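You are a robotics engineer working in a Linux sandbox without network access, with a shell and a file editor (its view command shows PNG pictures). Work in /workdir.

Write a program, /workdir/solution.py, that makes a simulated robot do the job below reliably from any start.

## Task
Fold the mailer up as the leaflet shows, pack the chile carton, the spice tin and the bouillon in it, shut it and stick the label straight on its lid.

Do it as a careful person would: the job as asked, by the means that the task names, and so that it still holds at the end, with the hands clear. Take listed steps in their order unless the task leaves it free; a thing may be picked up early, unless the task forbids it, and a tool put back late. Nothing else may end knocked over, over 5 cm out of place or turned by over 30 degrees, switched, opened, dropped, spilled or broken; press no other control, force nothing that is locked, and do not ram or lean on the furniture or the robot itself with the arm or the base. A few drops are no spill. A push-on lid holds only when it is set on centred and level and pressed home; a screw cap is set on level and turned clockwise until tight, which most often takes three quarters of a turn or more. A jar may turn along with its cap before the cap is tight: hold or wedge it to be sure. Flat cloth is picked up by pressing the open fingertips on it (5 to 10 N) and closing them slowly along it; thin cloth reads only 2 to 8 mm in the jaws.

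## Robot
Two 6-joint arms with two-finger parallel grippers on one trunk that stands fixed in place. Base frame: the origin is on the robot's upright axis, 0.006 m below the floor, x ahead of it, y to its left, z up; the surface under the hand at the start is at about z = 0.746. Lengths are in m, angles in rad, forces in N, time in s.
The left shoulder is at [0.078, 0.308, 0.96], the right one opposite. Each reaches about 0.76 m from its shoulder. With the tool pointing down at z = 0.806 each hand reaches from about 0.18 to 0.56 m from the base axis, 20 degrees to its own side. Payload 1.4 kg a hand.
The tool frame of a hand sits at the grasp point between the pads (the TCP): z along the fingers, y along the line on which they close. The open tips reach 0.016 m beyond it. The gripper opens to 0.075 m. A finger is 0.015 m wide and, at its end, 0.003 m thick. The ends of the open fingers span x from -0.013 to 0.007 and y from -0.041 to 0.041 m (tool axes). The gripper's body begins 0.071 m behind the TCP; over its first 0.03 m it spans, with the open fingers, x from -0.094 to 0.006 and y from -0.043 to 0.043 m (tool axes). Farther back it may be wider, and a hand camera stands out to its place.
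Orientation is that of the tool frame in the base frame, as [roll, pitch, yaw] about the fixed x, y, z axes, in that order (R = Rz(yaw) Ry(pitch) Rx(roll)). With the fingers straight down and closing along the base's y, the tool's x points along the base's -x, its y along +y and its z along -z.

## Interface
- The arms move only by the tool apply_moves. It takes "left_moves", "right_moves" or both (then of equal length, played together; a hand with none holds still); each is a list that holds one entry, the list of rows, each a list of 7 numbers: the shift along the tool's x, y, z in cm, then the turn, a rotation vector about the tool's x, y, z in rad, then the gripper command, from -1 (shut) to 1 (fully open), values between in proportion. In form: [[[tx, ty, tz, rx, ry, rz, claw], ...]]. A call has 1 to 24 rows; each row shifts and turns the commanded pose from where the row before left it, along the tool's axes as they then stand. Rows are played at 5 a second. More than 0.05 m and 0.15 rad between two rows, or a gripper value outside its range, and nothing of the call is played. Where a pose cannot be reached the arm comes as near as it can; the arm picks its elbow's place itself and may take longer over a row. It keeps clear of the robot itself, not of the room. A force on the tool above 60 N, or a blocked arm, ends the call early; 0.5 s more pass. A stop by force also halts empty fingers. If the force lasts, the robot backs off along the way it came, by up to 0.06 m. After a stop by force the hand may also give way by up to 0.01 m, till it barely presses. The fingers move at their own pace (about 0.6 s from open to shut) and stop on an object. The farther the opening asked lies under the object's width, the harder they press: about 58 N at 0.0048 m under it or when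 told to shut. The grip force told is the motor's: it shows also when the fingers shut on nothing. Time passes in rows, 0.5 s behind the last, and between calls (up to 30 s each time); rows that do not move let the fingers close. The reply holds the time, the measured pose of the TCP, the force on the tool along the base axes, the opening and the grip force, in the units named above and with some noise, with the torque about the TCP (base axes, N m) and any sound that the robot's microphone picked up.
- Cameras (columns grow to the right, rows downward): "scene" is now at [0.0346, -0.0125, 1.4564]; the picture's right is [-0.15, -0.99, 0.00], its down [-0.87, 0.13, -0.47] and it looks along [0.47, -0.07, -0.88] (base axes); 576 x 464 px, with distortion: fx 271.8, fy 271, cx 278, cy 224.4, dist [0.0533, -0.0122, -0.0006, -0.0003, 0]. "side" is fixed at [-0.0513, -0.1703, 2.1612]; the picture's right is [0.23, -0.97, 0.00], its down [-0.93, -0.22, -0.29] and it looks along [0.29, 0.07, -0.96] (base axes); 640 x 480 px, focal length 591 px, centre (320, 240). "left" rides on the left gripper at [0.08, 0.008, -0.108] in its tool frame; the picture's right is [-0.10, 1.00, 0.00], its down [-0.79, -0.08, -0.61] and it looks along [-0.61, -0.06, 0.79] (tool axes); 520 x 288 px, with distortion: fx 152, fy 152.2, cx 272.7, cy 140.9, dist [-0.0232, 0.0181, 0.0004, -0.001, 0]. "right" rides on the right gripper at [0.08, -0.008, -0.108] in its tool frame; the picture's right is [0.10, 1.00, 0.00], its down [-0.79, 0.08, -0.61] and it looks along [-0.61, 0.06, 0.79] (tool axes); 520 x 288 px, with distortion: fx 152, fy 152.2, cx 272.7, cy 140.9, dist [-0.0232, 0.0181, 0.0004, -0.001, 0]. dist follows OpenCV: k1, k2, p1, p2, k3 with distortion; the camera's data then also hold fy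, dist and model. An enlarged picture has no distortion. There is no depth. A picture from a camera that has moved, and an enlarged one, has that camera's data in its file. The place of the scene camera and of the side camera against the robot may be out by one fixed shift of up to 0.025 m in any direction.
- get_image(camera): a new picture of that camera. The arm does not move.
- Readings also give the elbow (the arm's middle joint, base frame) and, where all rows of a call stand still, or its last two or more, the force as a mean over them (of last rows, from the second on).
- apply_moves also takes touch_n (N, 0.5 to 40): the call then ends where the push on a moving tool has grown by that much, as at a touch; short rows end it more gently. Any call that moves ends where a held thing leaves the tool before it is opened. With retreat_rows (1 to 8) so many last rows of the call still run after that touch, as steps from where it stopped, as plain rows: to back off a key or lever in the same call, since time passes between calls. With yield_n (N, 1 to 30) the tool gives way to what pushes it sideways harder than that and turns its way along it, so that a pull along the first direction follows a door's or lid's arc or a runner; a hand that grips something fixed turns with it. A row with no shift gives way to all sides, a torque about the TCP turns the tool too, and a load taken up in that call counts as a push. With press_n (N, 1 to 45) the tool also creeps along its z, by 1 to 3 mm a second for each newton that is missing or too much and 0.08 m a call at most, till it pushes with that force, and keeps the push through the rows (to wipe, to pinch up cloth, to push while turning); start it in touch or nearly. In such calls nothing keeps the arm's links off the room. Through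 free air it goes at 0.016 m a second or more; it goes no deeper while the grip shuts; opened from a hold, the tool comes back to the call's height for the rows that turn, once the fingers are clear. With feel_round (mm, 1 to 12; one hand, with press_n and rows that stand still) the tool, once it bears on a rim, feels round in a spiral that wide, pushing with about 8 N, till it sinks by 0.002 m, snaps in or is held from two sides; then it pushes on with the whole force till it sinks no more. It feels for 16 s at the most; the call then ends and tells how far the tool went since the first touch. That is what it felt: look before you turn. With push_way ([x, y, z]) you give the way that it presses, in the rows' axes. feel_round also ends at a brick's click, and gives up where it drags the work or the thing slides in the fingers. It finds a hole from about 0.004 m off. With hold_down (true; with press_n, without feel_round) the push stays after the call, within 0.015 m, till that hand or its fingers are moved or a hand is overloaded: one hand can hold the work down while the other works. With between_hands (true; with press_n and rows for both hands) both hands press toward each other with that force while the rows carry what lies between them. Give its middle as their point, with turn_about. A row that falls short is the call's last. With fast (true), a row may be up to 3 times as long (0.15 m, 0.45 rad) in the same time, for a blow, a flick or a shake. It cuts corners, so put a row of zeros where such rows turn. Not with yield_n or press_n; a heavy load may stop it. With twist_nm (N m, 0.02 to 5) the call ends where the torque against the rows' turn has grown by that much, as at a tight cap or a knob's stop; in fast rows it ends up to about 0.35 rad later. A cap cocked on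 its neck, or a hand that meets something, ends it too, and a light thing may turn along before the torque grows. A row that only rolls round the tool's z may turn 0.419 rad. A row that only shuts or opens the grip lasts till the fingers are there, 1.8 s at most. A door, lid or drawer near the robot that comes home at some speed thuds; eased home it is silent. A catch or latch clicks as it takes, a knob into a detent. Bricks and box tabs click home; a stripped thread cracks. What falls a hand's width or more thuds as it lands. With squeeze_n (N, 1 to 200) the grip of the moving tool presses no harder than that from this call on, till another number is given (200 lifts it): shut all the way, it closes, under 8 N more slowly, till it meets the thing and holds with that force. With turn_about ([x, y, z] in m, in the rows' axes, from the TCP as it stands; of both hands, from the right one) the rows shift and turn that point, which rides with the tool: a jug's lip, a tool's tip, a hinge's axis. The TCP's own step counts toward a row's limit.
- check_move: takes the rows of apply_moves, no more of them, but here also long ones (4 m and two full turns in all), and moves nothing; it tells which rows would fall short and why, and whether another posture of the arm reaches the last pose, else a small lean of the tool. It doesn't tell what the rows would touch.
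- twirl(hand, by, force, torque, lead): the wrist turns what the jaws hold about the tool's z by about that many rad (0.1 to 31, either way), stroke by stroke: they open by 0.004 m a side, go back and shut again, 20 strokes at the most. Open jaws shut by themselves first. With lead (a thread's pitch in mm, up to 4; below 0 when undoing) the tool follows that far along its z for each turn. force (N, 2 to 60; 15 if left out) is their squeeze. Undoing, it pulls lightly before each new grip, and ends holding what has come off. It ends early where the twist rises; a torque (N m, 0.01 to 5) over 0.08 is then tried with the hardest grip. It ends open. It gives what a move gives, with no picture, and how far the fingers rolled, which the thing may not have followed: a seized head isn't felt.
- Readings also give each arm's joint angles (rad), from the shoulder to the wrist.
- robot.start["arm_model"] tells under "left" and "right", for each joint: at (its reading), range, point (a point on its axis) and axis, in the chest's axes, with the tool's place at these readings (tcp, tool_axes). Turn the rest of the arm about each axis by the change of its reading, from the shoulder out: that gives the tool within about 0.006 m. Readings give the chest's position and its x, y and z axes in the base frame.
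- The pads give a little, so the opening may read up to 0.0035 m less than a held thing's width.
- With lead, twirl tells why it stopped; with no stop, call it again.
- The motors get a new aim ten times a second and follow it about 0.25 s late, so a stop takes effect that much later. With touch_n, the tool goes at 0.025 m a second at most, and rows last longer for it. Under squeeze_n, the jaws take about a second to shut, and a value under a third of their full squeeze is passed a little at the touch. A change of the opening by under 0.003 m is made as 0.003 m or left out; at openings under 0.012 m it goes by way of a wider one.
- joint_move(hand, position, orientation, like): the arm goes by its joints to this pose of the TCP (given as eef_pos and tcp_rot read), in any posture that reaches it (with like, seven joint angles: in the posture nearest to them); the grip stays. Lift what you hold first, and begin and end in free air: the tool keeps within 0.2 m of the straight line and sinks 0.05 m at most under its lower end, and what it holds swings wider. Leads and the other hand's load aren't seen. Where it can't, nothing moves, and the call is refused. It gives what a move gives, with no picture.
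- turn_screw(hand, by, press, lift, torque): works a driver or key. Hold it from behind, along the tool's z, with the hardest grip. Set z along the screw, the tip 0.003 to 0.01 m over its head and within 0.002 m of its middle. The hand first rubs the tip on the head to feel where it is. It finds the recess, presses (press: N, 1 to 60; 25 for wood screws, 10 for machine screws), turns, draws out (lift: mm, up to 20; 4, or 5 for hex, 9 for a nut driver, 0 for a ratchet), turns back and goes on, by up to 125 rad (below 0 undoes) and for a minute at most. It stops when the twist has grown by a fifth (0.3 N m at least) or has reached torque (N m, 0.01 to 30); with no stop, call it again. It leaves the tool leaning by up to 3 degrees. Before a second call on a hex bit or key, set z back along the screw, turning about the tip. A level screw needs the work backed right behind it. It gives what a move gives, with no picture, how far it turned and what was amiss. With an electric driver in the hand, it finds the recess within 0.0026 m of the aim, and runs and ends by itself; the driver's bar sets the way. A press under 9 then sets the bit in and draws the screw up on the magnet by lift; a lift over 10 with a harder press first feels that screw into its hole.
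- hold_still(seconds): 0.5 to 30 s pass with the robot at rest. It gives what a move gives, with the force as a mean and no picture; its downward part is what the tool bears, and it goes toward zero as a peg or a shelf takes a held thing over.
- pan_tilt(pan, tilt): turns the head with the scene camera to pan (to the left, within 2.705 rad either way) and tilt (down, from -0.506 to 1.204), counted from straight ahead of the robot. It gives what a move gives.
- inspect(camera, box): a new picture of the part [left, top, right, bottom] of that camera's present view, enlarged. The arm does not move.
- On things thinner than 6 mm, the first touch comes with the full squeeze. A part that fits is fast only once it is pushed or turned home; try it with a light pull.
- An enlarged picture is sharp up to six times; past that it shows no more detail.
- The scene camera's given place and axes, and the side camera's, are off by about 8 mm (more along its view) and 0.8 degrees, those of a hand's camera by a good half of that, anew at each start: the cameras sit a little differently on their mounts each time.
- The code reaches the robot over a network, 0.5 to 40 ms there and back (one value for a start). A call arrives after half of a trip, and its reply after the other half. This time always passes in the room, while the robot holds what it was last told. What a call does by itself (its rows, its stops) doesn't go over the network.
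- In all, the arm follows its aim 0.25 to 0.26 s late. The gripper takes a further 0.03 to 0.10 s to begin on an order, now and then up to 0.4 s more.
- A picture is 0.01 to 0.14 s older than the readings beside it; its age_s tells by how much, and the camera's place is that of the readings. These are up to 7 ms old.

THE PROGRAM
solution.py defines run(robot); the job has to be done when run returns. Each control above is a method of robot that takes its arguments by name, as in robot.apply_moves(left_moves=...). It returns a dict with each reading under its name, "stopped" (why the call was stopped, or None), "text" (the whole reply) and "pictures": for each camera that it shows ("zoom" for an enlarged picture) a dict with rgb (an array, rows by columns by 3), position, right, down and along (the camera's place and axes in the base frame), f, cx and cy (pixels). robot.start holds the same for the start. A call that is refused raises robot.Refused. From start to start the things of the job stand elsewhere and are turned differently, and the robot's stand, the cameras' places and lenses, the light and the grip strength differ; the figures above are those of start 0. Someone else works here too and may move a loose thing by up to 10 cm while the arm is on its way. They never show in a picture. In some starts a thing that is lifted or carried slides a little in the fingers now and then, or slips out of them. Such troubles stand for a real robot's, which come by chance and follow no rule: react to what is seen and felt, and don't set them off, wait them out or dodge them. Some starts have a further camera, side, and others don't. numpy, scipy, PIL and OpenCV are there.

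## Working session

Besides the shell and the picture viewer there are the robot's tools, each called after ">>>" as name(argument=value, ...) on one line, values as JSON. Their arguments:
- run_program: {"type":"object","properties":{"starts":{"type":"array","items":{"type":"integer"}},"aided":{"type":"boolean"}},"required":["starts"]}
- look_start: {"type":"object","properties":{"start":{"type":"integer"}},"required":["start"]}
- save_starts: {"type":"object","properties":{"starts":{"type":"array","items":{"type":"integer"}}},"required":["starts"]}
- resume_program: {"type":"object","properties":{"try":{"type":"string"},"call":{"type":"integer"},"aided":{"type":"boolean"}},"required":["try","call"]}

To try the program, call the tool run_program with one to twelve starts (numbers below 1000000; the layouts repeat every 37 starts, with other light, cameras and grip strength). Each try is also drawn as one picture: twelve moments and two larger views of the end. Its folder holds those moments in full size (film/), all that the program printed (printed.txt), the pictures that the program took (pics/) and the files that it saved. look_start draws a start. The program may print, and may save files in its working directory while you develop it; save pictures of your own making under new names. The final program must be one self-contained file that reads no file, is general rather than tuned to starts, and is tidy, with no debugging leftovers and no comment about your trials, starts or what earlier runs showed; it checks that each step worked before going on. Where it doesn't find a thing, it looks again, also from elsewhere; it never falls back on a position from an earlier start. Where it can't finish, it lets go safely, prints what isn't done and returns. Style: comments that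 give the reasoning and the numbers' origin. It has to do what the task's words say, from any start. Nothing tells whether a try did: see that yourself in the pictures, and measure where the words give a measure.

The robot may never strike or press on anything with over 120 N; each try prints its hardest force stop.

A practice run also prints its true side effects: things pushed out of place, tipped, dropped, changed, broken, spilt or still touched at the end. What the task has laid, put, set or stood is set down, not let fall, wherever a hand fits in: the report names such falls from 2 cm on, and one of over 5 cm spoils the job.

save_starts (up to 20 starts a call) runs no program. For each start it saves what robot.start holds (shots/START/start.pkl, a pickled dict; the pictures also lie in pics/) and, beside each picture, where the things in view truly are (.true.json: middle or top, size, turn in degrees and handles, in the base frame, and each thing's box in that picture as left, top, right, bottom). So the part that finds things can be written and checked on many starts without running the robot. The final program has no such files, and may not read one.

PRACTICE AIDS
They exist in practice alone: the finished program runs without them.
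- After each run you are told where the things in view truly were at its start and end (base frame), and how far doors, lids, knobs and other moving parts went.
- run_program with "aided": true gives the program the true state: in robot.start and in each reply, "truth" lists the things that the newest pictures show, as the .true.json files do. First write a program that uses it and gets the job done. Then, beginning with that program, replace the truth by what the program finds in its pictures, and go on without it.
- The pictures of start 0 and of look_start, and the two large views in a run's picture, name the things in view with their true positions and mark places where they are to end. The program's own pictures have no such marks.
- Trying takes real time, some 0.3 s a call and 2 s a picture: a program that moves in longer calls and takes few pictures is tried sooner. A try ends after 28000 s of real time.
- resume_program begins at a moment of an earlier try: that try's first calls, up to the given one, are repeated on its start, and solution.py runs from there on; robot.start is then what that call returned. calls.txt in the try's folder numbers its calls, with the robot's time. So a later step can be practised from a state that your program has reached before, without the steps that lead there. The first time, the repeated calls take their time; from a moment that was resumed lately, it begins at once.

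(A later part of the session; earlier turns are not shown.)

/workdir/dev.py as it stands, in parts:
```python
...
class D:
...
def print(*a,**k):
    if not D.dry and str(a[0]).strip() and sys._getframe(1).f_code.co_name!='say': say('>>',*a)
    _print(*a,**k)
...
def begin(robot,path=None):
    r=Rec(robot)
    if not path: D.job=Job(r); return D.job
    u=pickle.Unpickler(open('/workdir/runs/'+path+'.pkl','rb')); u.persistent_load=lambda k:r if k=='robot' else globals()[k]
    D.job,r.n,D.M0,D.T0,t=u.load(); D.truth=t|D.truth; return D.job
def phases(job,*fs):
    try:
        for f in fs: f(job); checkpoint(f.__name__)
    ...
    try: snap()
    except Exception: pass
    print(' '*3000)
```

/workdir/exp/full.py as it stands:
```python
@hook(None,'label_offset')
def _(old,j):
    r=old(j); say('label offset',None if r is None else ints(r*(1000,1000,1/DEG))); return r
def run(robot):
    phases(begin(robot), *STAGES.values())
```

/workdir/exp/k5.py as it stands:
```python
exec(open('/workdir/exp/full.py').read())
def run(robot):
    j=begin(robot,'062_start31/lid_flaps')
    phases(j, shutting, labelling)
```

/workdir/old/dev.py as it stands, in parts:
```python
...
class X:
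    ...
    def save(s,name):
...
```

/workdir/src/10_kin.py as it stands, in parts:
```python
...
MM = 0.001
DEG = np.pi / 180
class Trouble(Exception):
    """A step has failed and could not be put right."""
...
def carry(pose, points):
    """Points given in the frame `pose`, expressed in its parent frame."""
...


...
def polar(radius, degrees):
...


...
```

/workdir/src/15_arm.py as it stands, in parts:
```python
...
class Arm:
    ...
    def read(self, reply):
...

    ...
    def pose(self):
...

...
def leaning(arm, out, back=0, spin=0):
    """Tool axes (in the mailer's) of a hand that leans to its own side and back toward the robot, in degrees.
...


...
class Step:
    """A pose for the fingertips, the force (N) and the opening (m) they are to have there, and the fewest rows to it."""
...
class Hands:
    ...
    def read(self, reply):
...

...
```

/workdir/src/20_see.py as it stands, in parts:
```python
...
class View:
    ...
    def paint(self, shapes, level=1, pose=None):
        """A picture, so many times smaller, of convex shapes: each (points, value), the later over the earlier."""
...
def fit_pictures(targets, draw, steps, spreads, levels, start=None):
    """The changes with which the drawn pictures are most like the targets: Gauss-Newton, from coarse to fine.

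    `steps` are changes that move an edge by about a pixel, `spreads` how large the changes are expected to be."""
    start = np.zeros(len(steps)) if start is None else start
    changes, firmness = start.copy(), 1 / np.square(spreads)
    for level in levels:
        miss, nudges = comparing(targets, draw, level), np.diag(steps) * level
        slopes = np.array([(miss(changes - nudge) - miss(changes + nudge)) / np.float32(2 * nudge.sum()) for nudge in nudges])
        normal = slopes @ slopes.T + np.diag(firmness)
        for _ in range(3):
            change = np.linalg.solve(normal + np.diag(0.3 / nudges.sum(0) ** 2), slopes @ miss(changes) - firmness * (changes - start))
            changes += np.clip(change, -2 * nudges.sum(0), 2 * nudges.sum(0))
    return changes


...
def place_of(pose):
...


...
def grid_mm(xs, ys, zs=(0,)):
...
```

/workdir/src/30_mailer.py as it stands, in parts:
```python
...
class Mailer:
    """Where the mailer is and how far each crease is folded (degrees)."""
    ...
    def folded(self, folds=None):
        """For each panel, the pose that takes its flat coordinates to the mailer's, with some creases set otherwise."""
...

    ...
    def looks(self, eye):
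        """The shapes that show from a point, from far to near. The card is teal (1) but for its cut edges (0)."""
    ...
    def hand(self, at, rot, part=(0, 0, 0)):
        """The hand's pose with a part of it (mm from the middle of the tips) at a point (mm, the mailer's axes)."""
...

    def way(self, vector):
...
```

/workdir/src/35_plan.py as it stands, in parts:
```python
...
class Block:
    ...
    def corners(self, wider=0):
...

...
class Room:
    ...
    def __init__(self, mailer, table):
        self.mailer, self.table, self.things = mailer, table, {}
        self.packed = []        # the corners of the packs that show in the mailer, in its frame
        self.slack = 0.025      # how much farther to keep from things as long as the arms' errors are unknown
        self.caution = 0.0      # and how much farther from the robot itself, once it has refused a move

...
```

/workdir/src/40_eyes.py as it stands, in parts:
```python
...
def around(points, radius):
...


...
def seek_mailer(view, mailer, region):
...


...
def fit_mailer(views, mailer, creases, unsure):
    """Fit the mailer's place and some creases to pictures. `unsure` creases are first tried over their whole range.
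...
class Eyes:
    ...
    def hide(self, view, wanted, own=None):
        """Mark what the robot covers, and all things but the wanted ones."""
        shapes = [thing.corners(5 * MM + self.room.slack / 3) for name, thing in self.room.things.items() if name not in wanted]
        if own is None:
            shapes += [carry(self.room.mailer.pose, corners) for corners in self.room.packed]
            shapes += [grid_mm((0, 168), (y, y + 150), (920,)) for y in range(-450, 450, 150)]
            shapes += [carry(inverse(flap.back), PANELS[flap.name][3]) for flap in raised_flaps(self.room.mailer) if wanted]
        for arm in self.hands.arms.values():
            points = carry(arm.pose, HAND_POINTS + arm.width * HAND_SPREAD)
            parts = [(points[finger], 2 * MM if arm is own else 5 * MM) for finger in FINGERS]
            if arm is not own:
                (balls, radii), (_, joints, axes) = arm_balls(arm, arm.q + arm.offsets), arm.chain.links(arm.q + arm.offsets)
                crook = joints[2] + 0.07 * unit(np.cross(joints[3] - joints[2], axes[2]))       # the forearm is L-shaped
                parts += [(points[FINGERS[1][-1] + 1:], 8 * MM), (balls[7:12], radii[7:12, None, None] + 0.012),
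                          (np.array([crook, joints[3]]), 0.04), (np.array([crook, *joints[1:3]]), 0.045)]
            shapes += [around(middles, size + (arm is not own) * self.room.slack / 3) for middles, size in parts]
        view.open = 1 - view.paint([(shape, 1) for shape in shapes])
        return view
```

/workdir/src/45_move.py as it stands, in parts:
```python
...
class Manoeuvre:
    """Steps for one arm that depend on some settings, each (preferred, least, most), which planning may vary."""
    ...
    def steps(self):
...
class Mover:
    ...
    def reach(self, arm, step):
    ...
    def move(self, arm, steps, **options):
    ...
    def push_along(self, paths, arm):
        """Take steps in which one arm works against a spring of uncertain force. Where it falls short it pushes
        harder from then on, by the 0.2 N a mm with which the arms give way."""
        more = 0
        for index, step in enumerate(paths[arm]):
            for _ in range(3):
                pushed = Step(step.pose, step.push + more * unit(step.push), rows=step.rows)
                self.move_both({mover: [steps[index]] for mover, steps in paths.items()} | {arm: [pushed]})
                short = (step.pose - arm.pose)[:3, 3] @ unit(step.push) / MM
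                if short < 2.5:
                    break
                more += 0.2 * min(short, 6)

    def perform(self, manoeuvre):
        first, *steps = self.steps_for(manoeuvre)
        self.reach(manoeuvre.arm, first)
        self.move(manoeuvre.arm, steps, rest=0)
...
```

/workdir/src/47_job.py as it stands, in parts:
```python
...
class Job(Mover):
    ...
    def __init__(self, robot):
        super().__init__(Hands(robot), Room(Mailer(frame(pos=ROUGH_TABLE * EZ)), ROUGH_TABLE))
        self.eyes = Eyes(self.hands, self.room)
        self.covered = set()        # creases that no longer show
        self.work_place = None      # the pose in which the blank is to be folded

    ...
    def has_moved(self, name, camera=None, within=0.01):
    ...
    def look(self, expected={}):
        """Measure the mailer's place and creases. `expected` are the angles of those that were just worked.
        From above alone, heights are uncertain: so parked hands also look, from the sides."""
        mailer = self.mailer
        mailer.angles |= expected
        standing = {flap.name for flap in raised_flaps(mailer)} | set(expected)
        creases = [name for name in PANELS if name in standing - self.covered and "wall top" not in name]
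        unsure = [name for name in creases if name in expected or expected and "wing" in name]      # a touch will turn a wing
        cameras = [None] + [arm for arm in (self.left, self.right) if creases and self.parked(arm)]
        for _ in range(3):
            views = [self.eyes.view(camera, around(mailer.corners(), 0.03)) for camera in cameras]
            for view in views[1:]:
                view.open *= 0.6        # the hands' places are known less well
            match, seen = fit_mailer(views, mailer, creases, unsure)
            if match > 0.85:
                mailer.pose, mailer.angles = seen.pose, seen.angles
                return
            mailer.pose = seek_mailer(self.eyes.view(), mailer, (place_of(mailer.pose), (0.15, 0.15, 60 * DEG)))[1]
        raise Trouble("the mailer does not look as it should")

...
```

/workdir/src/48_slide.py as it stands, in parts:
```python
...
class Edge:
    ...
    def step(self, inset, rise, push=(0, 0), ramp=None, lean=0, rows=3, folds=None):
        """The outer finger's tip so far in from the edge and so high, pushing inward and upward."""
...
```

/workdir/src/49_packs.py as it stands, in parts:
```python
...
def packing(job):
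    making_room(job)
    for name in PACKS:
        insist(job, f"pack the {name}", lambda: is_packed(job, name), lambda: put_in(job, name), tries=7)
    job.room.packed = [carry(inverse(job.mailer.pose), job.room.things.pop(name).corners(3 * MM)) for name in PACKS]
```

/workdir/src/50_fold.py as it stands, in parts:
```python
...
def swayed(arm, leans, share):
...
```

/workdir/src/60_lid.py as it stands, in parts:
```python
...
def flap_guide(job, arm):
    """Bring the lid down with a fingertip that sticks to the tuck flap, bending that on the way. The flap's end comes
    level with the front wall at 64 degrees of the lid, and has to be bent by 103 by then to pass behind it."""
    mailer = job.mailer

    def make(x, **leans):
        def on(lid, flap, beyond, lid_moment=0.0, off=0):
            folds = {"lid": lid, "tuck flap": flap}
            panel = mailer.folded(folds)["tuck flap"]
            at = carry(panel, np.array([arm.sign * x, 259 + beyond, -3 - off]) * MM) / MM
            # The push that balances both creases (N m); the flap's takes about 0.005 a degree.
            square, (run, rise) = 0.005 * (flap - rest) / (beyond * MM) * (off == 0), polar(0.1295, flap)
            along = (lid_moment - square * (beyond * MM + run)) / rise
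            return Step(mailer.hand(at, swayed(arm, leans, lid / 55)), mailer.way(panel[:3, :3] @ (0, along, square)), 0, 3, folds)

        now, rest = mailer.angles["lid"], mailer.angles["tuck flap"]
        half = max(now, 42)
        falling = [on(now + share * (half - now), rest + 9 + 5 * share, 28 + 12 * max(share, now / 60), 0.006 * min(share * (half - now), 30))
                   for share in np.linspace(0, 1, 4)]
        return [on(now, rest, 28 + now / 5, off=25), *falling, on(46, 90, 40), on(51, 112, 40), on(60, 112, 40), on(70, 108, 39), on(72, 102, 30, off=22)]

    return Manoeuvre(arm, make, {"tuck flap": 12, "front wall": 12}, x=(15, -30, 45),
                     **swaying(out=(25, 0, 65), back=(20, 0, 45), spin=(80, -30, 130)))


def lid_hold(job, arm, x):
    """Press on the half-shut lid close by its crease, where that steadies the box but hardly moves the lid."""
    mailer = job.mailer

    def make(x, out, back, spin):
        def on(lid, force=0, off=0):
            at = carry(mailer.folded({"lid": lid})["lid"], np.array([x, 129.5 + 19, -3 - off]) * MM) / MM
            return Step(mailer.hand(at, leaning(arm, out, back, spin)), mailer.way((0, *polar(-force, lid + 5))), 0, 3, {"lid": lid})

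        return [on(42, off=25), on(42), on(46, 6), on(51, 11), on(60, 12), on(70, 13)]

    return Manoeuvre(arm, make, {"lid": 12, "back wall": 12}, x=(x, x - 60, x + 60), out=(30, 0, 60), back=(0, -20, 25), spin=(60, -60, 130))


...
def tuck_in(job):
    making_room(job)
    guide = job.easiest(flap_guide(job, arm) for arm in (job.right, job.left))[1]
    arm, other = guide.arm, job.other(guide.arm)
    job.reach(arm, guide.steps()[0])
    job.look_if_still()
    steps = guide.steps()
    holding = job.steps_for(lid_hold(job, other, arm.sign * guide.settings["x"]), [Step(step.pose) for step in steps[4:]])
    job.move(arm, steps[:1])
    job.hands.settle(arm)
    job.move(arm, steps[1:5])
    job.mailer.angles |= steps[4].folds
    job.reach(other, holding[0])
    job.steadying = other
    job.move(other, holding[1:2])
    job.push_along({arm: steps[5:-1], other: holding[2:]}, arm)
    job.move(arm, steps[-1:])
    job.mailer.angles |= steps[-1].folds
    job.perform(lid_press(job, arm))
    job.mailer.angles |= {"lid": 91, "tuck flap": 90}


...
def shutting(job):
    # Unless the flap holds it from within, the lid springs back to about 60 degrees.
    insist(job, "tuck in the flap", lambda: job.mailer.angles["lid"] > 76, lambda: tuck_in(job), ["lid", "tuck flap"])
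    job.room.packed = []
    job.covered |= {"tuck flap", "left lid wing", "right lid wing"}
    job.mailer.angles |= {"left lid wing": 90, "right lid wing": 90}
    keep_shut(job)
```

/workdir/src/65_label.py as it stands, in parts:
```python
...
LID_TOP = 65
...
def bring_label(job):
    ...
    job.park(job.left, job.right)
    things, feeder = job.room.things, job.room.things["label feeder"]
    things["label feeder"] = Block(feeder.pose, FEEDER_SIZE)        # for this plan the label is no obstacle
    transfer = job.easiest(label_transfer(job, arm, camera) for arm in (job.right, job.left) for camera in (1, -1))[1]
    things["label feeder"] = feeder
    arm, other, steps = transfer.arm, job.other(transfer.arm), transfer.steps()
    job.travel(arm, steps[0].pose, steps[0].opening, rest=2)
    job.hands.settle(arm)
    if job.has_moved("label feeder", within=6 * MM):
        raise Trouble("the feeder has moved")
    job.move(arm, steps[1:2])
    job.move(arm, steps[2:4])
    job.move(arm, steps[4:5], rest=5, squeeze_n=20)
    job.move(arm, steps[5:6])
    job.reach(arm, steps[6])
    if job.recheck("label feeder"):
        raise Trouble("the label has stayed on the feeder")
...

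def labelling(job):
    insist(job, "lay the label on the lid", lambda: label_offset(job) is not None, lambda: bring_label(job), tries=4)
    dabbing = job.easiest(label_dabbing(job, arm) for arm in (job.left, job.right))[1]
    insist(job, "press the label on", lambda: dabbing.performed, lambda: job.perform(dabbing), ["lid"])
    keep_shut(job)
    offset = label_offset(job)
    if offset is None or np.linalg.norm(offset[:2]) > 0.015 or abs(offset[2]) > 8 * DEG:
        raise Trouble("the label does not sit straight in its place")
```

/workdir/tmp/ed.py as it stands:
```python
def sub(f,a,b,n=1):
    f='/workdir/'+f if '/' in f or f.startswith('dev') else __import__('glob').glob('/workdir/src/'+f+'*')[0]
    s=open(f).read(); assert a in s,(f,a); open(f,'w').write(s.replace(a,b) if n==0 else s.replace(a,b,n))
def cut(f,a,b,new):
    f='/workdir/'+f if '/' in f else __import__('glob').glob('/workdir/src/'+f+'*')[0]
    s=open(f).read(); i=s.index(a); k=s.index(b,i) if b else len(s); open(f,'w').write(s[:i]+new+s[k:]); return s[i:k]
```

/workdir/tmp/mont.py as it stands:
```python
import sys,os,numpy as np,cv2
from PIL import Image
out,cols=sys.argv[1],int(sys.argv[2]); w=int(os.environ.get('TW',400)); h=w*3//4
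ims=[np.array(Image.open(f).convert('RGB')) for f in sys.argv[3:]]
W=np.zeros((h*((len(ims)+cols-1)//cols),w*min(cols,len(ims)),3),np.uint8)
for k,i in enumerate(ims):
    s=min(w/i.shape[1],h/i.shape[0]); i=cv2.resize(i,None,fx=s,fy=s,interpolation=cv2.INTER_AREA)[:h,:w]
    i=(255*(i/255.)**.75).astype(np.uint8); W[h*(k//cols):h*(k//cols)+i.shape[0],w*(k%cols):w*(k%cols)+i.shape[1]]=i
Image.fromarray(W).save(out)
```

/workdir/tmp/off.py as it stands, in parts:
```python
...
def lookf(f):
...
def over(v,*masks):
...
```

```bash
cd /workdir && cat > lq <<'E'
#!/bin/bash
# as lg, without empty travels and the packs
W=400 ./lg "$@" | sed 's/ \(CAR\|TIN\|BOU\)[-0-9,\/]*//g' | grep -v "travel |\s*$" | cut -c1-${W:-150}
E
chmod +x lq; ./lq 31 482 | head -90
```

```text
483 recheck label feeder None True 0.99 err 0,2,0/-0
place 41,0,-88
484 tuck_in travel | MAI408,20,738/-90/0 LAB389,-405,811/-94/0 FEE422,-408,774/-94/0 F90 B89 lid-1.4 tuck61 Lfe90 Lbe90 Lo90 Lt80 Li99 Lw83 Rfe90 Rbe9
487 tuck_in r15,64,231 e0,0,-4 f0,-1,0 |
491 tuck_in r15,-57,144 e5,0,2 f-2,2,1 | lid7 tuck64
492 tuck_in travel | lid11
493 tuck_in l-9,56,79 e-4,8,4 f1,5,1 | lid20
494 tuck_in r15,-57,126 e0,13,9 f0,0,1 l-9,55,78 e-4,5,2 f0,7,4 |
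495 tuck_in r15,-49,107 e-1,24,18 f0,0,1 l-9,54,77 e-4,5,1 f0,8,8 |
496 tuck_in r15,-54,89 e-2,29,24 f0,0,2 l-9,52,75 e-4,8,-1 f1,8,9 |
497 tuck_in r15,-60,68 e-5,30,27 f0,0,2 l-9,50,72 e-5,13,-4 f1,7,8 | lid23
498 tuck_in r15,-85,76 e-1,4,7 f-2,1,-1 |
499 tuck_in travel | MAI407,20,738/-90/0 tuck78
>> While trying to tuck in the flap: something is in the right hand's way.
500 insist r23,-42,170 e-6,-20,-1 f1,-4,-1 | tuck50
501 insist travel | MAI378,-11,738/-66/0 lid10 tuck64
502 insist l-9,50,102 e0,5,2 f0,0,-2 |
506 look 0.52 1.1,33.2/-24.7 lid10+14 tuck64+37 Lw83+10 Rw82-46
510 look 0.48 35.7,32.8/-89.5 lid10+64 tuck64-76
514 look 0.49 17.4,60.6/-14.5 lid10+24 tuck64+38
FAIL Trouble('the mailer does not look as it should') phases:2628 shutting:2344 insist:1358 look:1338
```

```bash
cd /workdir
cat > tmp/e1.py <<'E'
exec(open('tmp/ed.py').read())
cut('60','        def on(lid, flap, beyond','    return Manoeuvre(arm, make, {"tuck flap": 12, "front','''        def on(lid, flap, lid_moment, off=0):
            folds = {"lid": lid, "tuck flap": flap}
            panel = mailer.folded(folds)["tuck flap"]
            at = carry(panel, np.array([arm.sign * x, 259 + 31, -3 - off]) * MM) / MM
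            # The push that balances both creases (N m): the flap's takes 0.06 and 0.005 a degree, the lid's 0.01 a degree up to 0.3.
            square, (run, rise) = (0.06 + 0.005 * (flap - rest)) / 0.031 * (off == 0), polar(0.1295, flap)
            along = (lid_moment - square * (0.031 + run)) / rise
            return Step(mailer.hand(at, swayed(arm, leans, lid / 55)), mailer.way(panel[:3, :3] @ (0, along, square)), 0, 3, folds)

        now, rest = mailer.angles["lid"], mailer.angles["tuck flap"]
        falling = [on(now + more, rest + 2 + 0.6 * min(more, 30), 0.01 * min(more, 30)) for more in np.linspace(8, max(38 - now, 8), 3)]
        return [on(now, rest, 0, 25), on(now, rest, 0, 1), *falling,
                on(44, 95, 0.15), on(51, 114, 0.03), on(61, 114, 0.03), on(72, 108, 0.03), on(74, 102, 0, 22)]

''')
sub('60','[on(42, off=25), on(42), on(46, 6), on(51, 11), on(60, 12), on(70, 13)]','[on(38, off=25), on(38), on(44, 8), on(51, 14), on(61, 15), on(72, 16)]')
cut('60','    job.move(arm, steps[1:5])','    job.perform(lid_press','''    job.move(arm, steps[1:4], rest=0)
    job.push_along({arm: steps[4:5]}, arm)
    job.reach(other, holding[0])
    job.steadying = other
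    job.move(other, holding[1:2])
    job.push_along({arm: steps[5:-1], other: holding[2:]}, arm)
    job.move(arm, steps[-1:])
''')
sub('45','''                more += 0.2 * min(short, 6)
''','''                more += 0.2 * min(short, 6)
            if short < -2 * np.linalg.norm(step.push):      # nothing takes up the push
                raise Trouble(f"the {arm.side} fingers have slipped off")
            self.mailer.angles |= step.folds
''')
cut('47','        for _ in range(3):\n            views','        raise Trouble("the mailer does not look','''        before = {name: self.seen_angles[name] for name in creases}
        for count, guess in enumerate(Mailer(mailer.pose, mailer.angles | angles) for angles in ({}, {}, before)):
            if count:
                guess.pose = seek_mailer(self.eyes.view(), guess, (place_of(guess.pose), (0.15, 0.15, 60 * DEG)))[1]
            views = [self.eyes.view(camera, around(guess.corners(), 0.03)) for camera in cameras]
            for view in views[1:]:
                view.open *= 0.6        # the hands' places are known less well
            match, seen = fit_mailer(views, guess, creases, unsure)
            if match > 0.85:
                mailer.pose, mailer.angles, self.seen_angles = seen.pose, seen.angles, dict(seen.angles)
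                return
''')
sub('47','''        self.work_place = None ''','''        self.seen_angles = dict(self.mailer.angles)
        self.work_place = None ''')
s=open('dev.py').read()
s=s.replace("D.truth=t|D.truth; return D.job","D.truth=t|D.truth; D.job.__dict__.setdefault('seen_angles',dict(D.job.mailer.angles)); D.job.room.__dict__.setdefault('packed',[]); return D.job")
open('dev.py','w').write(s)
E
python3 tmp/e1.py; ls runs/063_start31/ runs/063_start31/pics | tr '\n' ' '; cat > tmp/t1.py <<'E'
exec(open('/workdir/tmp/off.py').read())
vs,m,cr,un,true=lookf('runs/063_start31/look506.pkl')
ims=[cv2.resize(over(v,v.paint(true.looks(v.pose[:3,3]))),(420,int(420*v.size[1]/v.size[0]))) for v in vs]
H=max(i.shape[0] for i in ims); Image.fromarray(np.hstack([np.pad(i,((0,H-i.shape[0]),(0,0),(0,0))) for i in ims])).save('tmp/m.png'); print([v.size for v in vs])
E
python3 tmp/t1.py
```

```text
runs/063_start31/: calls.txt film film.png lags.pkl log.txt look486.pkl look506.pkl look510.pkl look514.pkl pics printed.txt s01.png solution.py  runs/063_start31/pics: 540_zoom.json 540_zoom.png 541_zoom.json 541_zoom.png 543_zoom.json 543_zoom.png 544_zoom.json 544_zoom.png 563_zoom.json 563_zoom.png 564_zoom.json 564_zoom.png 565_zoom.json 565_zoom.png 566_scene.json 566_scene.png 567_zoom.json 567_zoom.png 568_zoom.json 568_zoom.png 569_zoom.json 569_zoom.png 570_scene.json 570_scene.png 571_zoom.json 571_zoom.png 572_zoom.json 572_zoom.png 573_zoom.json 573_zoom.png 574_scene.json 574_scene.png 575_zoom.json 575_zoom.png [array([576, 461]), array([520, 289]), array([520, 289])]
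```

View /workdir/tmp/m.png

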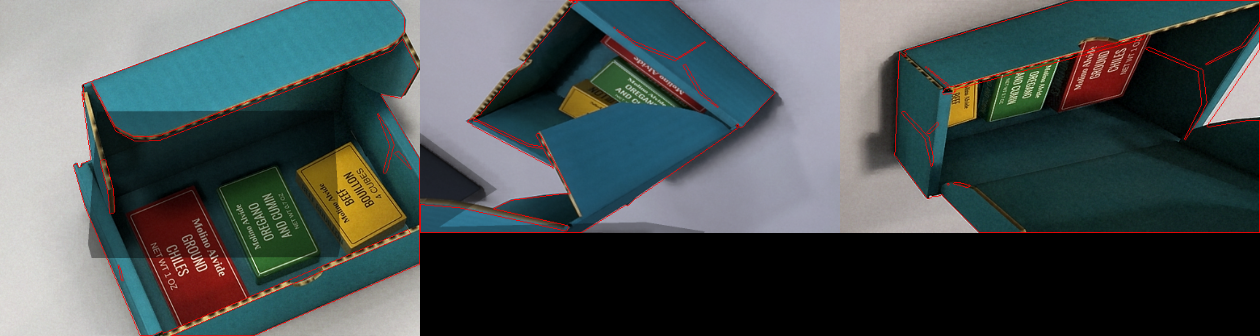

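```bash
cd /workdir && python3 - <<'E'
exec(open('tmp/ed.py').read())
sub('47','''            views = [self.eyes.view(camera, around(guess.corners(), 0.03)) for camera in cameras]
''','''            space = around(np.vstack([guess.corners(), Mailer(guess.pose, guess.angles | before).corners()]), 0.03)
            views = [self.eyes.view(camera, space) for camera in cameras]
''')
E
./mk exp/k5.py
```

```text
(no output)
```

>>> resume_program(try="062_start31", call=482, aided=true)

```text
start 31: the program ran to its end; ended at 1160 s after 67 calls; force stops 0; side effects: none; picture: runs/064_start31/film.png
truly, at the start (base frame, m): mailer middle [0.431, -0.006, 0.738], turned -78.0 degrees; chile carton middle [0.421, 0.431, 0.745], turned -58.0 degrees; mailer inside top [0.435, -0.005, 0.739], turned -78.0 degrees; spice tin middle [0.374, 0.313, 0.745], turned -20.0 degrees; bouillon middle [0.228, -0.37, 0.744], turned -90.0 degrees; label middle [0.389, -0.405, 0.811], turned -94.0 degrees; mailer right front ear middle [0.362, -0.152, 0.738], turned to -0.0 degrees (shut 90.0, open 0.0); mailer right outer wall middle [0.458, -0.138, 0.738], turned to 0.0 degrees (shut 90.0, open 0.0); mailer right wall top middle [0.465, -0.172, 0.738], turned to 0.0 degrees (shut 90.0, open 0.0); mailer right inner wall middle [0.472, -0.206, 0.738], turned to 0.0 degrees (shut 90.0, open 0.0); mailer front wall middle [0.335, -0.025, 0.738], turned to 0.0 degrees (shut 90.0, open 0.0); mailer left front ear middle [0.31, 0.102, 0.738], turned to -0.0 degrees (shut 90.0, open 0.0); mailer left wall top middle [0.397, 0.161, 0.738], turned to 0.0 degrees (shut 90.0, open 0.0); mailer left inner wall middle [0.39, 0.194, 0.738], turned to 0.0 degrees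 (shut 90.0, open 0.0); mailer left outer wall middle [0.404, 0.126, 0.738], turned to 0.0 degrees (shut 90.0, open 0.0); mailer right back ear middle [0.552, -0.114, 0.738], turned to 0.0 degrees (shut 90.0, open 0.0)
truly, at the end (base frame, m): mailer middle [0.407, 0.02, 0.738], turned -90.0 degrees; chile carton middle [0.408, 0.076, 0.748], turned -180.0 degrees; mailer inside top [0.411, 0.02, 0.739], turned -90.0 degrees; spice tin middle [0.41, 0.017, 0.748], turned -2.0 degrees; bouillon middle [0.403, -0.04, 0.747], turned 2.0 degrees; label middle [0.389, -0.405, 0.811], turned -94.0 degrees; label feeder middle [0.422, -0.408, 0.774], turned -94.0 degrees; mailer left lid wing middle [0.423, 0.115, 0.852], turned to 83.5 degrees (shut 90.0, open 0.0); mailer left wall top middle [0.407, 0.121, 0.802], turned to 80.2 degrees (shut 90.0, open 0.0); mailer left outer wall middle [0.407, 0.124, 0.77], turned to 89.6 degrees (shut 90.0, open 0.0); mailer left inner wall middle [0.407, 0.117, 0.771], turned to 99.1 degrees (shut 90.0, open 0.0); mailer right lid wing middle [0.423, -0.075, 0.852], turned to 82.7 degrees (shut 90.0, open 0.0); mailer tuck flap middle [0.391, 0.02, 0.917], turned to 71.0 degrees (shut 90.0, open 0.0); mailer right wall top middle [0.407, -0.08, 0.802], turned to 79.7 degrees (shut 90.0, open 0.0); mailer right outer wall middle [0.407, -0.083, 0.77], turned to 89.7 degrees (shut 90.0, open 0.0); mailer right inner wall middle [0.407, -0.076, 0.771], turned to 99.6 degrees (shut 90.0, open 0.0)
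truly, parts that move: mailer right front ear turns from 90 (shut) to 0 (open) degrees: -0 at the start, -0 to 89.6 on the way, 89.6 at the end; mailer right outer wall turns from 90 (shut) to 0 (open) degrees: 0 at the start, 0 to 89.7 on the way, 89.7 at the end; mailer right wall top turns from 90 (shut) to 0 (open) degrees: 0 at the start, 0 to 79.7 on the way, 79.7 at the end; mailer right inner wall turns from 90 (shut) to 0 (open) degrees: 0 at the start, 0 to 99.6 on the way, 99.6 at the end; mailer front wall turns from 90 (shut) to 0 (open) degrees: 0 at the start, 0 to 90.2 on the way, 90.2 at the end; mailer left front ear turns from 90 (shut) to 0 (open) degrees: -0 at the start, -0 to 89.6 on the way, 89.6 at the end; mailer left wall top turns from 90 (shut) to 0 (open) degrees: 0 at the start, 0 to 80.2 on the way, 80.2 at the end; mailer left inner wall turns from 90 (shut) to 0 (open) degrees: 0 at the start, 0 to 99.1 on the way, 99.1 at the end
```

```bash
cd /workdir && ./lq 31 485 | head -90
```

```text
487 tuck_in r15,61,233 e-1,1,-4 f0,1,1 |
491 tuck_in r15,-12,182 e5,1,-1 f-2,1,3 | lid23 tuck80
492 tuck_in r15,-42,153 e5,3,1 f-1,1,3 | lid38 tuck84 Lw87 Rw87
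494 tuck_in l-9,57,80 e-1,2,1 f1,4,0 |
495 tuck_in r15,-46,135 e6,5,2 f1,-4,5 l-9,55,79 e0,-1,-2 f2,7,5 | lid45 tuck104
496 tuck_in r15,-45,115 e5,17,8 f0,-3,2 l-9,54,77 e0,0,-1 f2,10,9 | lid38 tuck129
497 tuck_in r15,-52,95 e4,30,22 f0,-2,3 l-9,51,75 e-1,2,0 f2,9,12 | tuck138
>> While trying to tuck in the flap: the right fingers have slipped off.
498 insist r15,-52,125 e2,-2,3 f0,0,-2 | lid33 tuck82
travel strain insist r 34,34,0
499 insist travel | MAI407,20,738/-90/0 lid39 tuck64
500 insist l-9,51,105 e-3,4,-2 f0,0,-2 | lid23 Lw84 Rw83
505 recheck label feeder None True 0.98 err 0,2,0/-0
509 tuck_in r15,-18,210 e1,-2,1 f0,1,1 |
513 tuck_in r15,-39,163 e3,9,2 f-2,2,2 | lid28 tuck90
514 tuck_in r15,-43,157 e3,9,2 f-2,3,1 | Rw85
516 tuck_in l-9,57,80 e-3,4,2 f1,4,0 |
517 tuck_in r15,-46,135 e4,8,-2 f0,-2,4 l-9,55,79 e-3,-1,-1 f1,7,4 | lid41 tuck113 Lw87
518 tuck_in r15,-45,115 e6,20,6 f0,-3,3 l-9,54,77 e-2,-1,-2 f1,11,9 | tuck137
519 tuck_in r15,-52,95 e5,31,17 f1,-3,3 l-9,51,75 e-3,2,0 f1,9,12 | tuck142
>> While trying to tuck in the flap: the right fingers have slipped off.
520 insist r15,-52,125 e3,-2,-3 f0,-1,-2 | lid35 tuck92
travel strain insist r 34,34,0
521 insist travel | lid41 tuck67
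522 insist l-9,51,105 e-5,5,0 f0,1,-2 | lid23 Lw84 Rw83
527 recheck label feeder None True 0.96 err 0,2,0/-0
531 tuck_in r15,-19,208 e1,-2,-6 f0,0,1 |
535 tuck_in r15,-39,161 e3,10,4 f-2,2,3 | lid27 tuck92
536 tuck_in r15,-43,155 e3,10,5 f-3,2,1 |
537 tuck_in travel | lid30
538 tuck_in l-9,57,80 e-2,5,2 f1,4,0 |
539 tuck_in r15,-46,135 e5,8,-1 f-1,-1,3 l-9,55,79 e-1,-1,-1 f2,8,5 | lid40 tuck112 Lw87 Rw87
540 tuck_in r15,-45,115 e7,19,7 f0,-3,2 l-9,54,77 e-1,-1,-1 f2,10,9 | tuck134
541 tuck_in r15,-52,95 e5,28,18 f0,-2,2 l-9,51,75 e-2,2,0 f1,8,12 | tuck138
>> While trying to tuck in the flap: the right fingers have slipped off.
542 insist r15,-52,125 e4,-1,-3 f0,-1,-2 | lid34 tuck94
travel strain insist r 34,34,0
543 insist travel | lid37 tuck71
544 insist l-9,51,105 e-5,2,-1 f1,0,-1 | lid23 Lw84 Rw83
FAIL Trouble('could not tuck in the flap') phases:2633 shutting:2349 insist:1367
```

```bash
cd /workdir
python3 - <<'E'
exec(open('tmp/ed.py').read())
sub('60',"takes 0.06 and 0.005 a degree","takes 0.08 and 0.0025 a degree")
sub('60',"(0.06 + 0.005 * (flap - rest))","(0.08 + 0.0025 * (flap - rest))")
cut('60','        falling = [on(now + more','    return Manoeuvre(arm, make, {"tuck flap": 12, "front','''        falling = [on(max(lid, now + 2), rest + more, moment) for lid, more, moment in ((8, 6, 0.1), (23, 16, 0.23), (38, 22, 0.3))]
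        bending = [on(max(lid, now - 6), *more) for lid, *more in ((44, 95, 0.12), (51, 113, -0.05), (61, 113, -0.05), (72, 108, -0.03))]
        return [on(now, rest, 0, 25), on(now, rest, 0, 1), *falling, *bending, on(76, 100, 0, 22)]

''')
cut('60','def lid_hold','    return Manoeuvre(arm, make, {"lid": 12, "back','''def lid_hold(job, arm, x, beside):
    """Press on the lid beside the other hand's steps, near its crease: there a push that steadies the box just balances the lid."""
    mailer = job.mailer

    def make(x, out, back, spin):
        def on(step, force=0, off=0):
            folds = {"lid": step.folds["lid"]}
            at = carry(mailer.folded(folds)["lid"], np.array([x, 129.5 + 35, -3 - off]) * MM) / MM
            return Step(mailer.hand(at, leaning(arm, out, back, spin)), mailer.way((0, *polar(-force, folds["lid"] + 5))), 0, 3, folds)

        return [on(beside[0], off=25), *map(on, beside, (0, 6, 11, 12, 12))]

''')
sub('60','guide.settings["x"]), [Step','guide.settings["x"], steps[4:]), [Step')
E
./mk exp/k5.py
```

```text
(no output)
```

>>> resume_program(try="062_start31", call=482, aided=true)

```text
start 31: the program ran to its end; ended at 1160 s after 66 calls; force stops 0; side effects: none; picture: runs/065_start31/film.png
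truly, at the start (base frame, m): mailer middle [0.431, -0.006, 0.738], turned -78.0 degrees; chile carton middle [0.421, 0.431, 0.745], turned -58.0 degrees; mailer inside top [0.435, -0.005, 0.739], turned -78.0 degrees; spice tin middle [0.374, 0.313, 0.745], turned -20.0 degrees; bouillon middle [0.228, -0.37, 0.744], turned -90.0 degrees; label middle [0.389, -0.405, 0.811], turned -94.0 degrees; mailer right front ear middle [0.362, -0.152, 0.738], turned to -0.0 degrees (shut 90.0, open 0.0); mailer right outer wall middle [0.458, -0.138, 0.738], turned to 0.0 degrees (shut 90.0, open 0.0); mailer right wall top middle [0.465, -0.172, 0.738], turned to 0.0 degrees (shut 90.0, open 0.0); mailer right inner wall middle [0.472, -0.206, 0.738], turned to 0.0 degrees (shut 90.0, open 0.0); mailer front wall middle [0.335, -0.025, 0.738], turned to 0.0 degrees (shut 90.0, open 0.0); mailer left front ear middle [0.31, 0.102, 0.738], turned to -0.0 degrees (shut 90.0, open 0.0); mailer left wall top middle [0.397, 0.161, 0.738], turned to 0.0 degrees (shut 90.0, open 0.0); mailer left inner wall middle [0.39, 0.194, 0.738], turned to 0.0 degrees (shut 90.0, open 0.0); mailer left outer wall middle [0.404, 0.126, 0.738], turned to 0.0 degrees (shut 90.0, open 0.0); mailer right back ear middle [0.552, -0.114, 0.738], turned to 0.0 degrees (shut 90.0, open 0.0)
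truly, at the end (base frame, m): mailer middle [0.407, 0.02, 0.738], turned -90.0 degrees; chile carton middle [0.409, 0.075, 0.748], turned 180.0 degrees; mailer inside top [0.411, 0.02, 0.739], turned -90.0 degrees; spice tin middle [0.41, 0.017, 0.748], turned -3.0 degrees; bouillon middle [0.404, -0.04, 0.747], turned 2.0 degrees; label middle [0.406, 0.006, 0.8], turned -90.0 degrees; label feeder middle [0.422, -0.408, 0.774], turned -94.0 degrees; mailer left wall top middle [0.408, 0.12, 0.802], turned to 80.2 degrees (shut 90.0, open 0.0); mailer left outer wall middle [0.408, 0.124, 0.77], turned to 89.6 degrees (shut 90.0, open 0.0); mailer left inner wall middle [0.408, 0.117, 0.771], turned to 99.1 degrees (shut 90.0, open 0.0); mailer left lid wing middle [0.407, 0.113, 0.775], turned to 89.1 degrees (shut 90.0, open 0.0); mailer right wall top middle [0.407, -0.08, 0.802], turned to 79.7 degrees (shut 90.0, open 0.0); mailer right outer wall middle [0.407, -0.083, 0.77], turned to 89.7 degrees (shut 90.0, open 0.0); mailer right inner wall middle [0.407, -0.076, 0.771], turned to 99.6 degrees (shut 90.0, open 0.0); mailer right lid wing middle [0.406, -0.072, 0.775], turned to 89.1 degrees (shut 90.0, open 0.0); mailer lid middle [0.408, 0.02, 0.799], turned to 90.8 degrees (shut 90.0, open 0.0)
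truly, parts that move: mailer right front ear turns from 90 (shut) to 0 (open) degrees: -0 at the start, -0 to 89.6 on the way, 89.6 at the end; mailer right outer wall turns from 90 (shut) to 0 (open) degrees: 0 at the start, 0 to 89.7 on the way, 89.7 at the end; mailer right wall top turns from 90 (shut) to 0 (open) degrees: 0 at the start, 0 to 79.7 on the way, 79.7 at the end; mailer right inner wall turns from 90 (shut) to 0 (open) degrees: 0 at the start, 0 to 99.6 on the way, 99.6 at the end; mailer front wall turns from 90 (shut) to 0 (open) degrees: 0 at the start, 0 to 90.2 on the way, 89.2 at the end; mailer left front ear turns from 90 (shut) to 0 (open) degrees: -0 at the start, -0 to 89.6 on the way, 89.6 at the end; mailer left wall top turns from 90 (shut) to 0 (open) degrees: 0 at the start, 0 to 80.2 on the way, 80.2 at the end; mailer left inner wall turns from 90 (shut) to 0 (open) degrees: 0 at the start, 0 to 99.1 on the way, 99.1 at the end
```

```bash
cd /workdir && ./lq 31 485 | head -90
```

```text
487 tuck_in r15,61,233 e-2,2,-3 f0,-1,0 |
491 tuck_in r15,-15,180 e3,1,1 f-1,3,2 | lid22 tuck80
492 tuck_in r15,-41,152 e3,3,3 f-2,1,3 | lid36 tuck87 Lw86 Rw86
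494 tuck_in l-9,47,92 e-2,3,1 f1,4,0 |
495 tuck_in r15,-46,135 e4,2,2 f1,-3,4 l-9,44,90 e-2,0,-2 f1,6,2 | lid44 tuck100
496 tuck_in r15,-46,116 e4,3,3 f0,-5,3 l-9,41,87 e-3,-3,-2 f1,9,8 | lid51 tuck122
497 tuck_in r15,-53,95 e3,5,6 f0,-5,2 l-9,37,83 e-4,-2,-2 f1,7,8 | lid60 tuck125
498 tuck_in r15,-60,72 e3,7,8 f0,-4,1 l-9,34,77 e-5,-1,-2 f1,5,9 | lid71
499 tuck_in r15,-86,65 e0,-1,5 f-2,1,-1 | tuck102
503 tuck_in r14,-50,140 e-3,5,8 f0,0,-1 | lid91 tuck89 Lw89 Rw89
505 insist l-9,34,107 e-2,5,1 f1,0,-1 |
509 look 0.96 Lw89-10 Rw89-8
== shutting call 509 t1100 cpu5
label offset None
511 recheck label feeder None True 0.96 err 0,2,0/-0
516 recheck label feeder None None 0.99
517 bring_label r425,-38,81 e1,-4,-4 f0,-2,1 |
518 bring_label r425,-39,97 e1,0,2 f0,0,-2 | LAB395,-406,824/-94/0
519 bring_label r424,-45,90 e-1,0,-2 f0,-1,2 | LAB395,-406,824/-94/1
520 bring_label r424,-45,200 e-1,0,3 f1,0,-2 | LAB382,-406,911/-94/53
521 bring_label travel | LAB441,17,877/-89/66
522 recheck label feeder None None 0.00
525 bring_label r10,25,172 e-5,-3,0 f0,0,1 | LAB440,16,876/-90/68
529 bring_label r10,-33,78 e2,1,4 f0,1,1 | LAB411,7,815/-90/7
530 bring_label travel | LAB411,7,815/-90/8
531 bring_label l0,38,67 e-2,-3,-2 f0,1,11 | LAB411,7,815/-90/11
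532 bring_label r10,-28,84 e3,0,2 f1,-1,-1 | MAI407,20,738/-90/0 LAB409,7,813/-90/10
533 bring_label r10,-73,94 e1,1,1 f-3,1,-1 | LAB406,6,804/-90/7
534 bring_label travel | LAB406,6,803/-90/5
535 insist l0,38,97 e3,1,3 f1,0,-1 | LAB406,6,800/-90/2
539 look 0.76
543 look 0.76
547 look 0.76
FAIL Trouble('the mailer does not look as it should') phases:2634 labelling:2462 insist:1365 look:1345
```

```bash
cd /workdir
grep -n "packed" src/*.py; python3 - <<'E'
exec(open('tmp/ed.py').read())
sub('40','''            shapes += [carry(self.room.mailer.pose, corners) for corners in self.room.packed]
''','')
sub('35','''        self.packed = []        # the corners of the packs that show in the mailer, in its frame
''','')
sub('47','''        self.seen_angles =''','''        self.hiding = []            # the corners, in its frame, of things that lie in or on the mailer
        self.seen_angles =''')
sub('47','''            for view in views[1:]:
                view.open *= 0.6        # the hands' places are known less well
''','''            for view in views:
                view.open *= 1 if view is views[0] else 0.6     # the hands' places are known less well
                for corners in self.hiding:
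                    view.open *= 1 - view.paint([(carry(guess.pose, corners), 1)])
''')
sub('src/49_packs.py','job.room.packed','job.hiding')
sub('60','''    job.room.packed = []
''','''    job.hiding = []
''')
sub('65','''def labelling(job):
''','''def labelling(job):
    job.hiding.append(grid_mm((-60, 75), (-58, 58), (LID_TOP,)))
''')
sub('65','''job.has_moved("label feeder", within=6 * MM)''','''job.has_moved("label feeder", arm, 6 * MM)''')
s=open('dev.py').read()
s=s.replace("D.job.room.__dict__.setdefault('packed',[])","D.job.__dict__.setdefault('hiding',[grid_mm((-85,85),(-50,55),(0,22))]*('packing' in path or 'lid_flaps' in path))")
open('dev.py','w').write(s)
E
cat > exp/k5.py <<'E'
exec(open('/workdir/exp/full.py').read())
def run(robot):
    j=begin(robot,'065_start31/shutting')
    phases(j, labelling)
E
./mk exp/k5.py
```

```text
src/35_plan.py:108:        self.packed = []        # the corners of the packs that show in the mailer, in its frame
src/40_eyes.py:170:            shapes += [carry(self.room.mailer.pose, corners) for corners in self.room.packed]
src/49_packs.py:164:def is_packed(job, name):
src/49_packs.py:174:        insist(job, f"pack the {name}", lambda: is_packed(job, name), lambda: put_in(job, name), tries=7)
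src/49_packs.py:175:    job.room.packed = [carry(inverse(job.mailer.pose), job.room.things.pop(name).corners(3 * MM)) for name in PACKS]
src/60_lid.py:136:    job.room.packed = []
```

>>> resume_program(try="065_start31", call=509, aided=true)

```text
start 31: the program ran to its end; ended at 1188 s after 43 calls; force stops 0; side effects: none; picture: runs/066_start31/film.png
truly, at the start (base frame, m): mailer middle [0.431, -0.006, 0.738], turned -78.0 degrees; chile carton middle [0.421, 0.431, 0.745], turned -58.0 degrees; mailer inside top [0.435, -0.005, 0.739], turned -78.0 degrees; spice tin middle [0.374, 0.313, 0.745], turned -20.0 degrees; bouillon middle [0.228, -0.37, 0.744], turned -90.0 degrees; label middle [0.389, -0.405, 0.811], turned -94.0 degrees; mailer right front ear middle [0.362, -0.152, 0.738], turned to -0.0 degrees (shut 90.0, open 0.0); mailer right outer wall middle [0.458, -0.138, 0.738], turned to 0.0 degrees (shut 90.0, open 0.0); mailer right wall top middle [0.465, -0.172, 0.738], turned to 0.0 degrees (shut 90.0, open 0.0); mailer right inner wall middle [0.472, -0.206, 0.738], turned to 0.0 degrees (shut 90.0, open 0.0); mailer front wall middle [0.335, -0.025, 0.738], turned to 0.0 degrees (shut 90.0, open 0.0); mailer left front ear middle [0.31, 0.102, 0.738], turned to -0.0 degrees (shut 90.0, open 0.0); mailer left wall top middle [0.397, 0.161, 0.738], turned to 0.0 degrees (shut 90.0, open 0.0); mailer left inner wall middle [0.39, 0.194, 0.738], turned to 0.0 degrees (shut 90.0, open 0.0); mailer left outer wall middle [0.404, 0.126, 0.738], turned to 0.0 degrees (shut 90.0, open 0.0); mailer right back ear middle [0.552, -0.114, 0.738], turned to 0.0 degrees (shut 90.0, open 0.0)
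truly, at the end (base frame, m): mailer middle [0.407, 0.02, 0.738], turned -90.0 degrees; chile carton middle [0.409, 0.075, 0.748], turned 180.0 degrees; mailer inside top [0.411, 0.02, 0.739], turned -90.0 degrees; spice tin middle [0.41, 0.017, 0.748], turned -3.0 degrees; bouillon middle [0.404, -0.04, 0.747], turned 2.0 degrees; label middle [0.406, 0.006, 0.8], turned -91.0 degrees; label feeder middle [0.422, -0.408, 0.774], turned -94.0 degrees; mailer left wall top middle [0.408, 0.12, 0.802], turned to 80.2 degrees (shut 90.0, open 0.0); mailer left outer wall middle [0.408, 0.124, 0.77], turned to 89.6 degrees (shut 90.0, open 0.0); mailer left inner wall middle [0.408, 0.117, 0.771], turned to 99.1 degrees (shut 90.0, open 0.0); mailer left lid wing middle [0.407, 0.113, 0.775], turned to 89.1 degrees (shut 90.0, open 0.0); mailer right wall top middle [0.407, -0.08, 0.802], turned to 79.7 degrees (shut 90.0, open 0.0); mailer right outer wall middle [0.407, -0.083, 0.77], turned to 89.7 degrees (shut 90.0, open 0.0); mailer right inner wall middle [0.407, -0.076, 0.771], turned to 99.6 degrees (shut 90.0, open 0.0); mailer right lid wing middle [0.407, -0.072, 0.775], turned to 89.1 degrees (shut 90.0, open 0.0); mailer lid middle [0.408, 0.02, 0.799], turned to 90.8 degrees (shut 90.0, open 0.0)
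truly, parts that move: mailer right front ear turns from 90 (shut) to 0 (open) degrees: -0 at the start, -0 to 89.6 on the way, 89.6 at the end; mailer right outer wall turns from 90 (shut) to 0 (open) degrees: 0 at the start, 0 to 89.7 on the way, 89.7 at the end; mailer right wall top turns from 90 (shut) to 0 (open) degrees: 0 at the start, 0 to 79.7 on the way, 79.7 at the end; mailer right inner wall turns from 90 (shut) to 0 (open) degrees: 0 at the start, 0 to 99.6 on the way, 99.6 at the end; mailer front wall turns from 90 (shut) to 0 (open) degrees: 0 at the start, 0 to 90.2 on the way, 89.2 at the end; mailer left front ear turns from 90 (shut) to 0 (open) degrees: -0 at the start, -0 to 89.6 on the way, 89.6 at the end; mailer left wall top turns from 90 (shut) to 0 (open) degrees: 0 at the start, 0 to 80.2 on the way, 80.2 at the end; mailer left inner wall turns from 90 (shut) to 0 (open) degrees: 0 at the start, 0 to 99.1 on the way, 99.1 at the end
```

```bash
cd /workdir && ./lq 31 509 | head -60; ls runs/066_start31/pics/*.png | head -20 | tr '\n' ' '; python3 tmp/mont.py tmp/m.png 3 $(ls runs/066_start31/pics/*.png | sed -n '2,3p') runs/066_start31/s01.png
```

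```text
511 recheck label feeder None True 0.95 err 0,2,0/-0
512 bring_label travel | MAI408,20,738/-90/0 LAB389,-405,811/-94/0 FEE422,-408,774/-94/0 F89 B91 lid91 tuck89 Lfe90 Lbe90 Lo90 Lt80 Li99 Lw89 Rfe90 Rb
516 recheck label feeder right True 0.99 err 0,6,0/0
517 bring_label r425,-38,81 e1,-4,-4 f0,-2,1 |
518 bring_label r425,-39,97 e1,1,3 f0,0,-2 | LAB395,-406,825/-94/0
519 bring_label r424,-45,90 e0,0,-2 f0,0,2 | LAB394,-406,824/-94/0
520 bring_label r424,-45,200 e0,0,3 f0,0,-2 | LAB382,-405,912/-94/53
521 bring_label travel | LAB440,17,876/-90/68
522 recheck label feeder None None 0.00
525 bring_label r10,25,172 e-4,-3,0 f0,-1,0 | LAB440,15,876/-90/68
529 bring_label r10,-33,78 e2,1,5 f0,0,1 | LAB411,6,815/-91/8
530 bring_label travel | LAB411,6,816/-91/9
531 bring_label l0,38,67 e-3,-3,-2 f-1,-1,10 | LAB411,6,815/-91/12
532 bring_label r10,-28,84 e2,0,2 f0,-1,-2 | MAI407,20,738/-90/0 LAB409,6,813/-91/10
533 bring_label r10,-73,94 e-1,1,4 f-3,1,-1 | LAB406,6,803/-91/4
534 bring_label travel | LAB406,6,802/-91/3
535 insist l0,38,97 e2,2,2 f0,0,-1 | LAB406,6,800/-91/2
label offset 4,-4,0
546 insist l10,-41,76 e-2,1,-1 f-1,1,-1 |
label offset 4,-4,0
== labelling call 551 t1188 cpu13
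runs/066_start31/pics/570_zoom.png runs/066_start31/pics/571_zoom.png runs/066_start31/pics/572_zoom.png runs/066_start31/pics/577_zoom.png runs/066_start31/pics/583_zoom.png runs/066_start31/pics/584_zoom.png runs/066_start31/pics/585_zoom.png runs/066_start31/pics/599_zoom.png runs/066_start31/pics/600_zoom.png runs/066_start31/pics/601_zoom.png runs/066_start31/pics/602_zoom.png runs/066_start31/pics/610_zoom.png runs/066_start31/pics/611_zoom.png runs/066_start31/pics/612_zoom.png runs/066_start31/pics/613_zoom.png runs/066_start31/pics/614_zoom.png 
```

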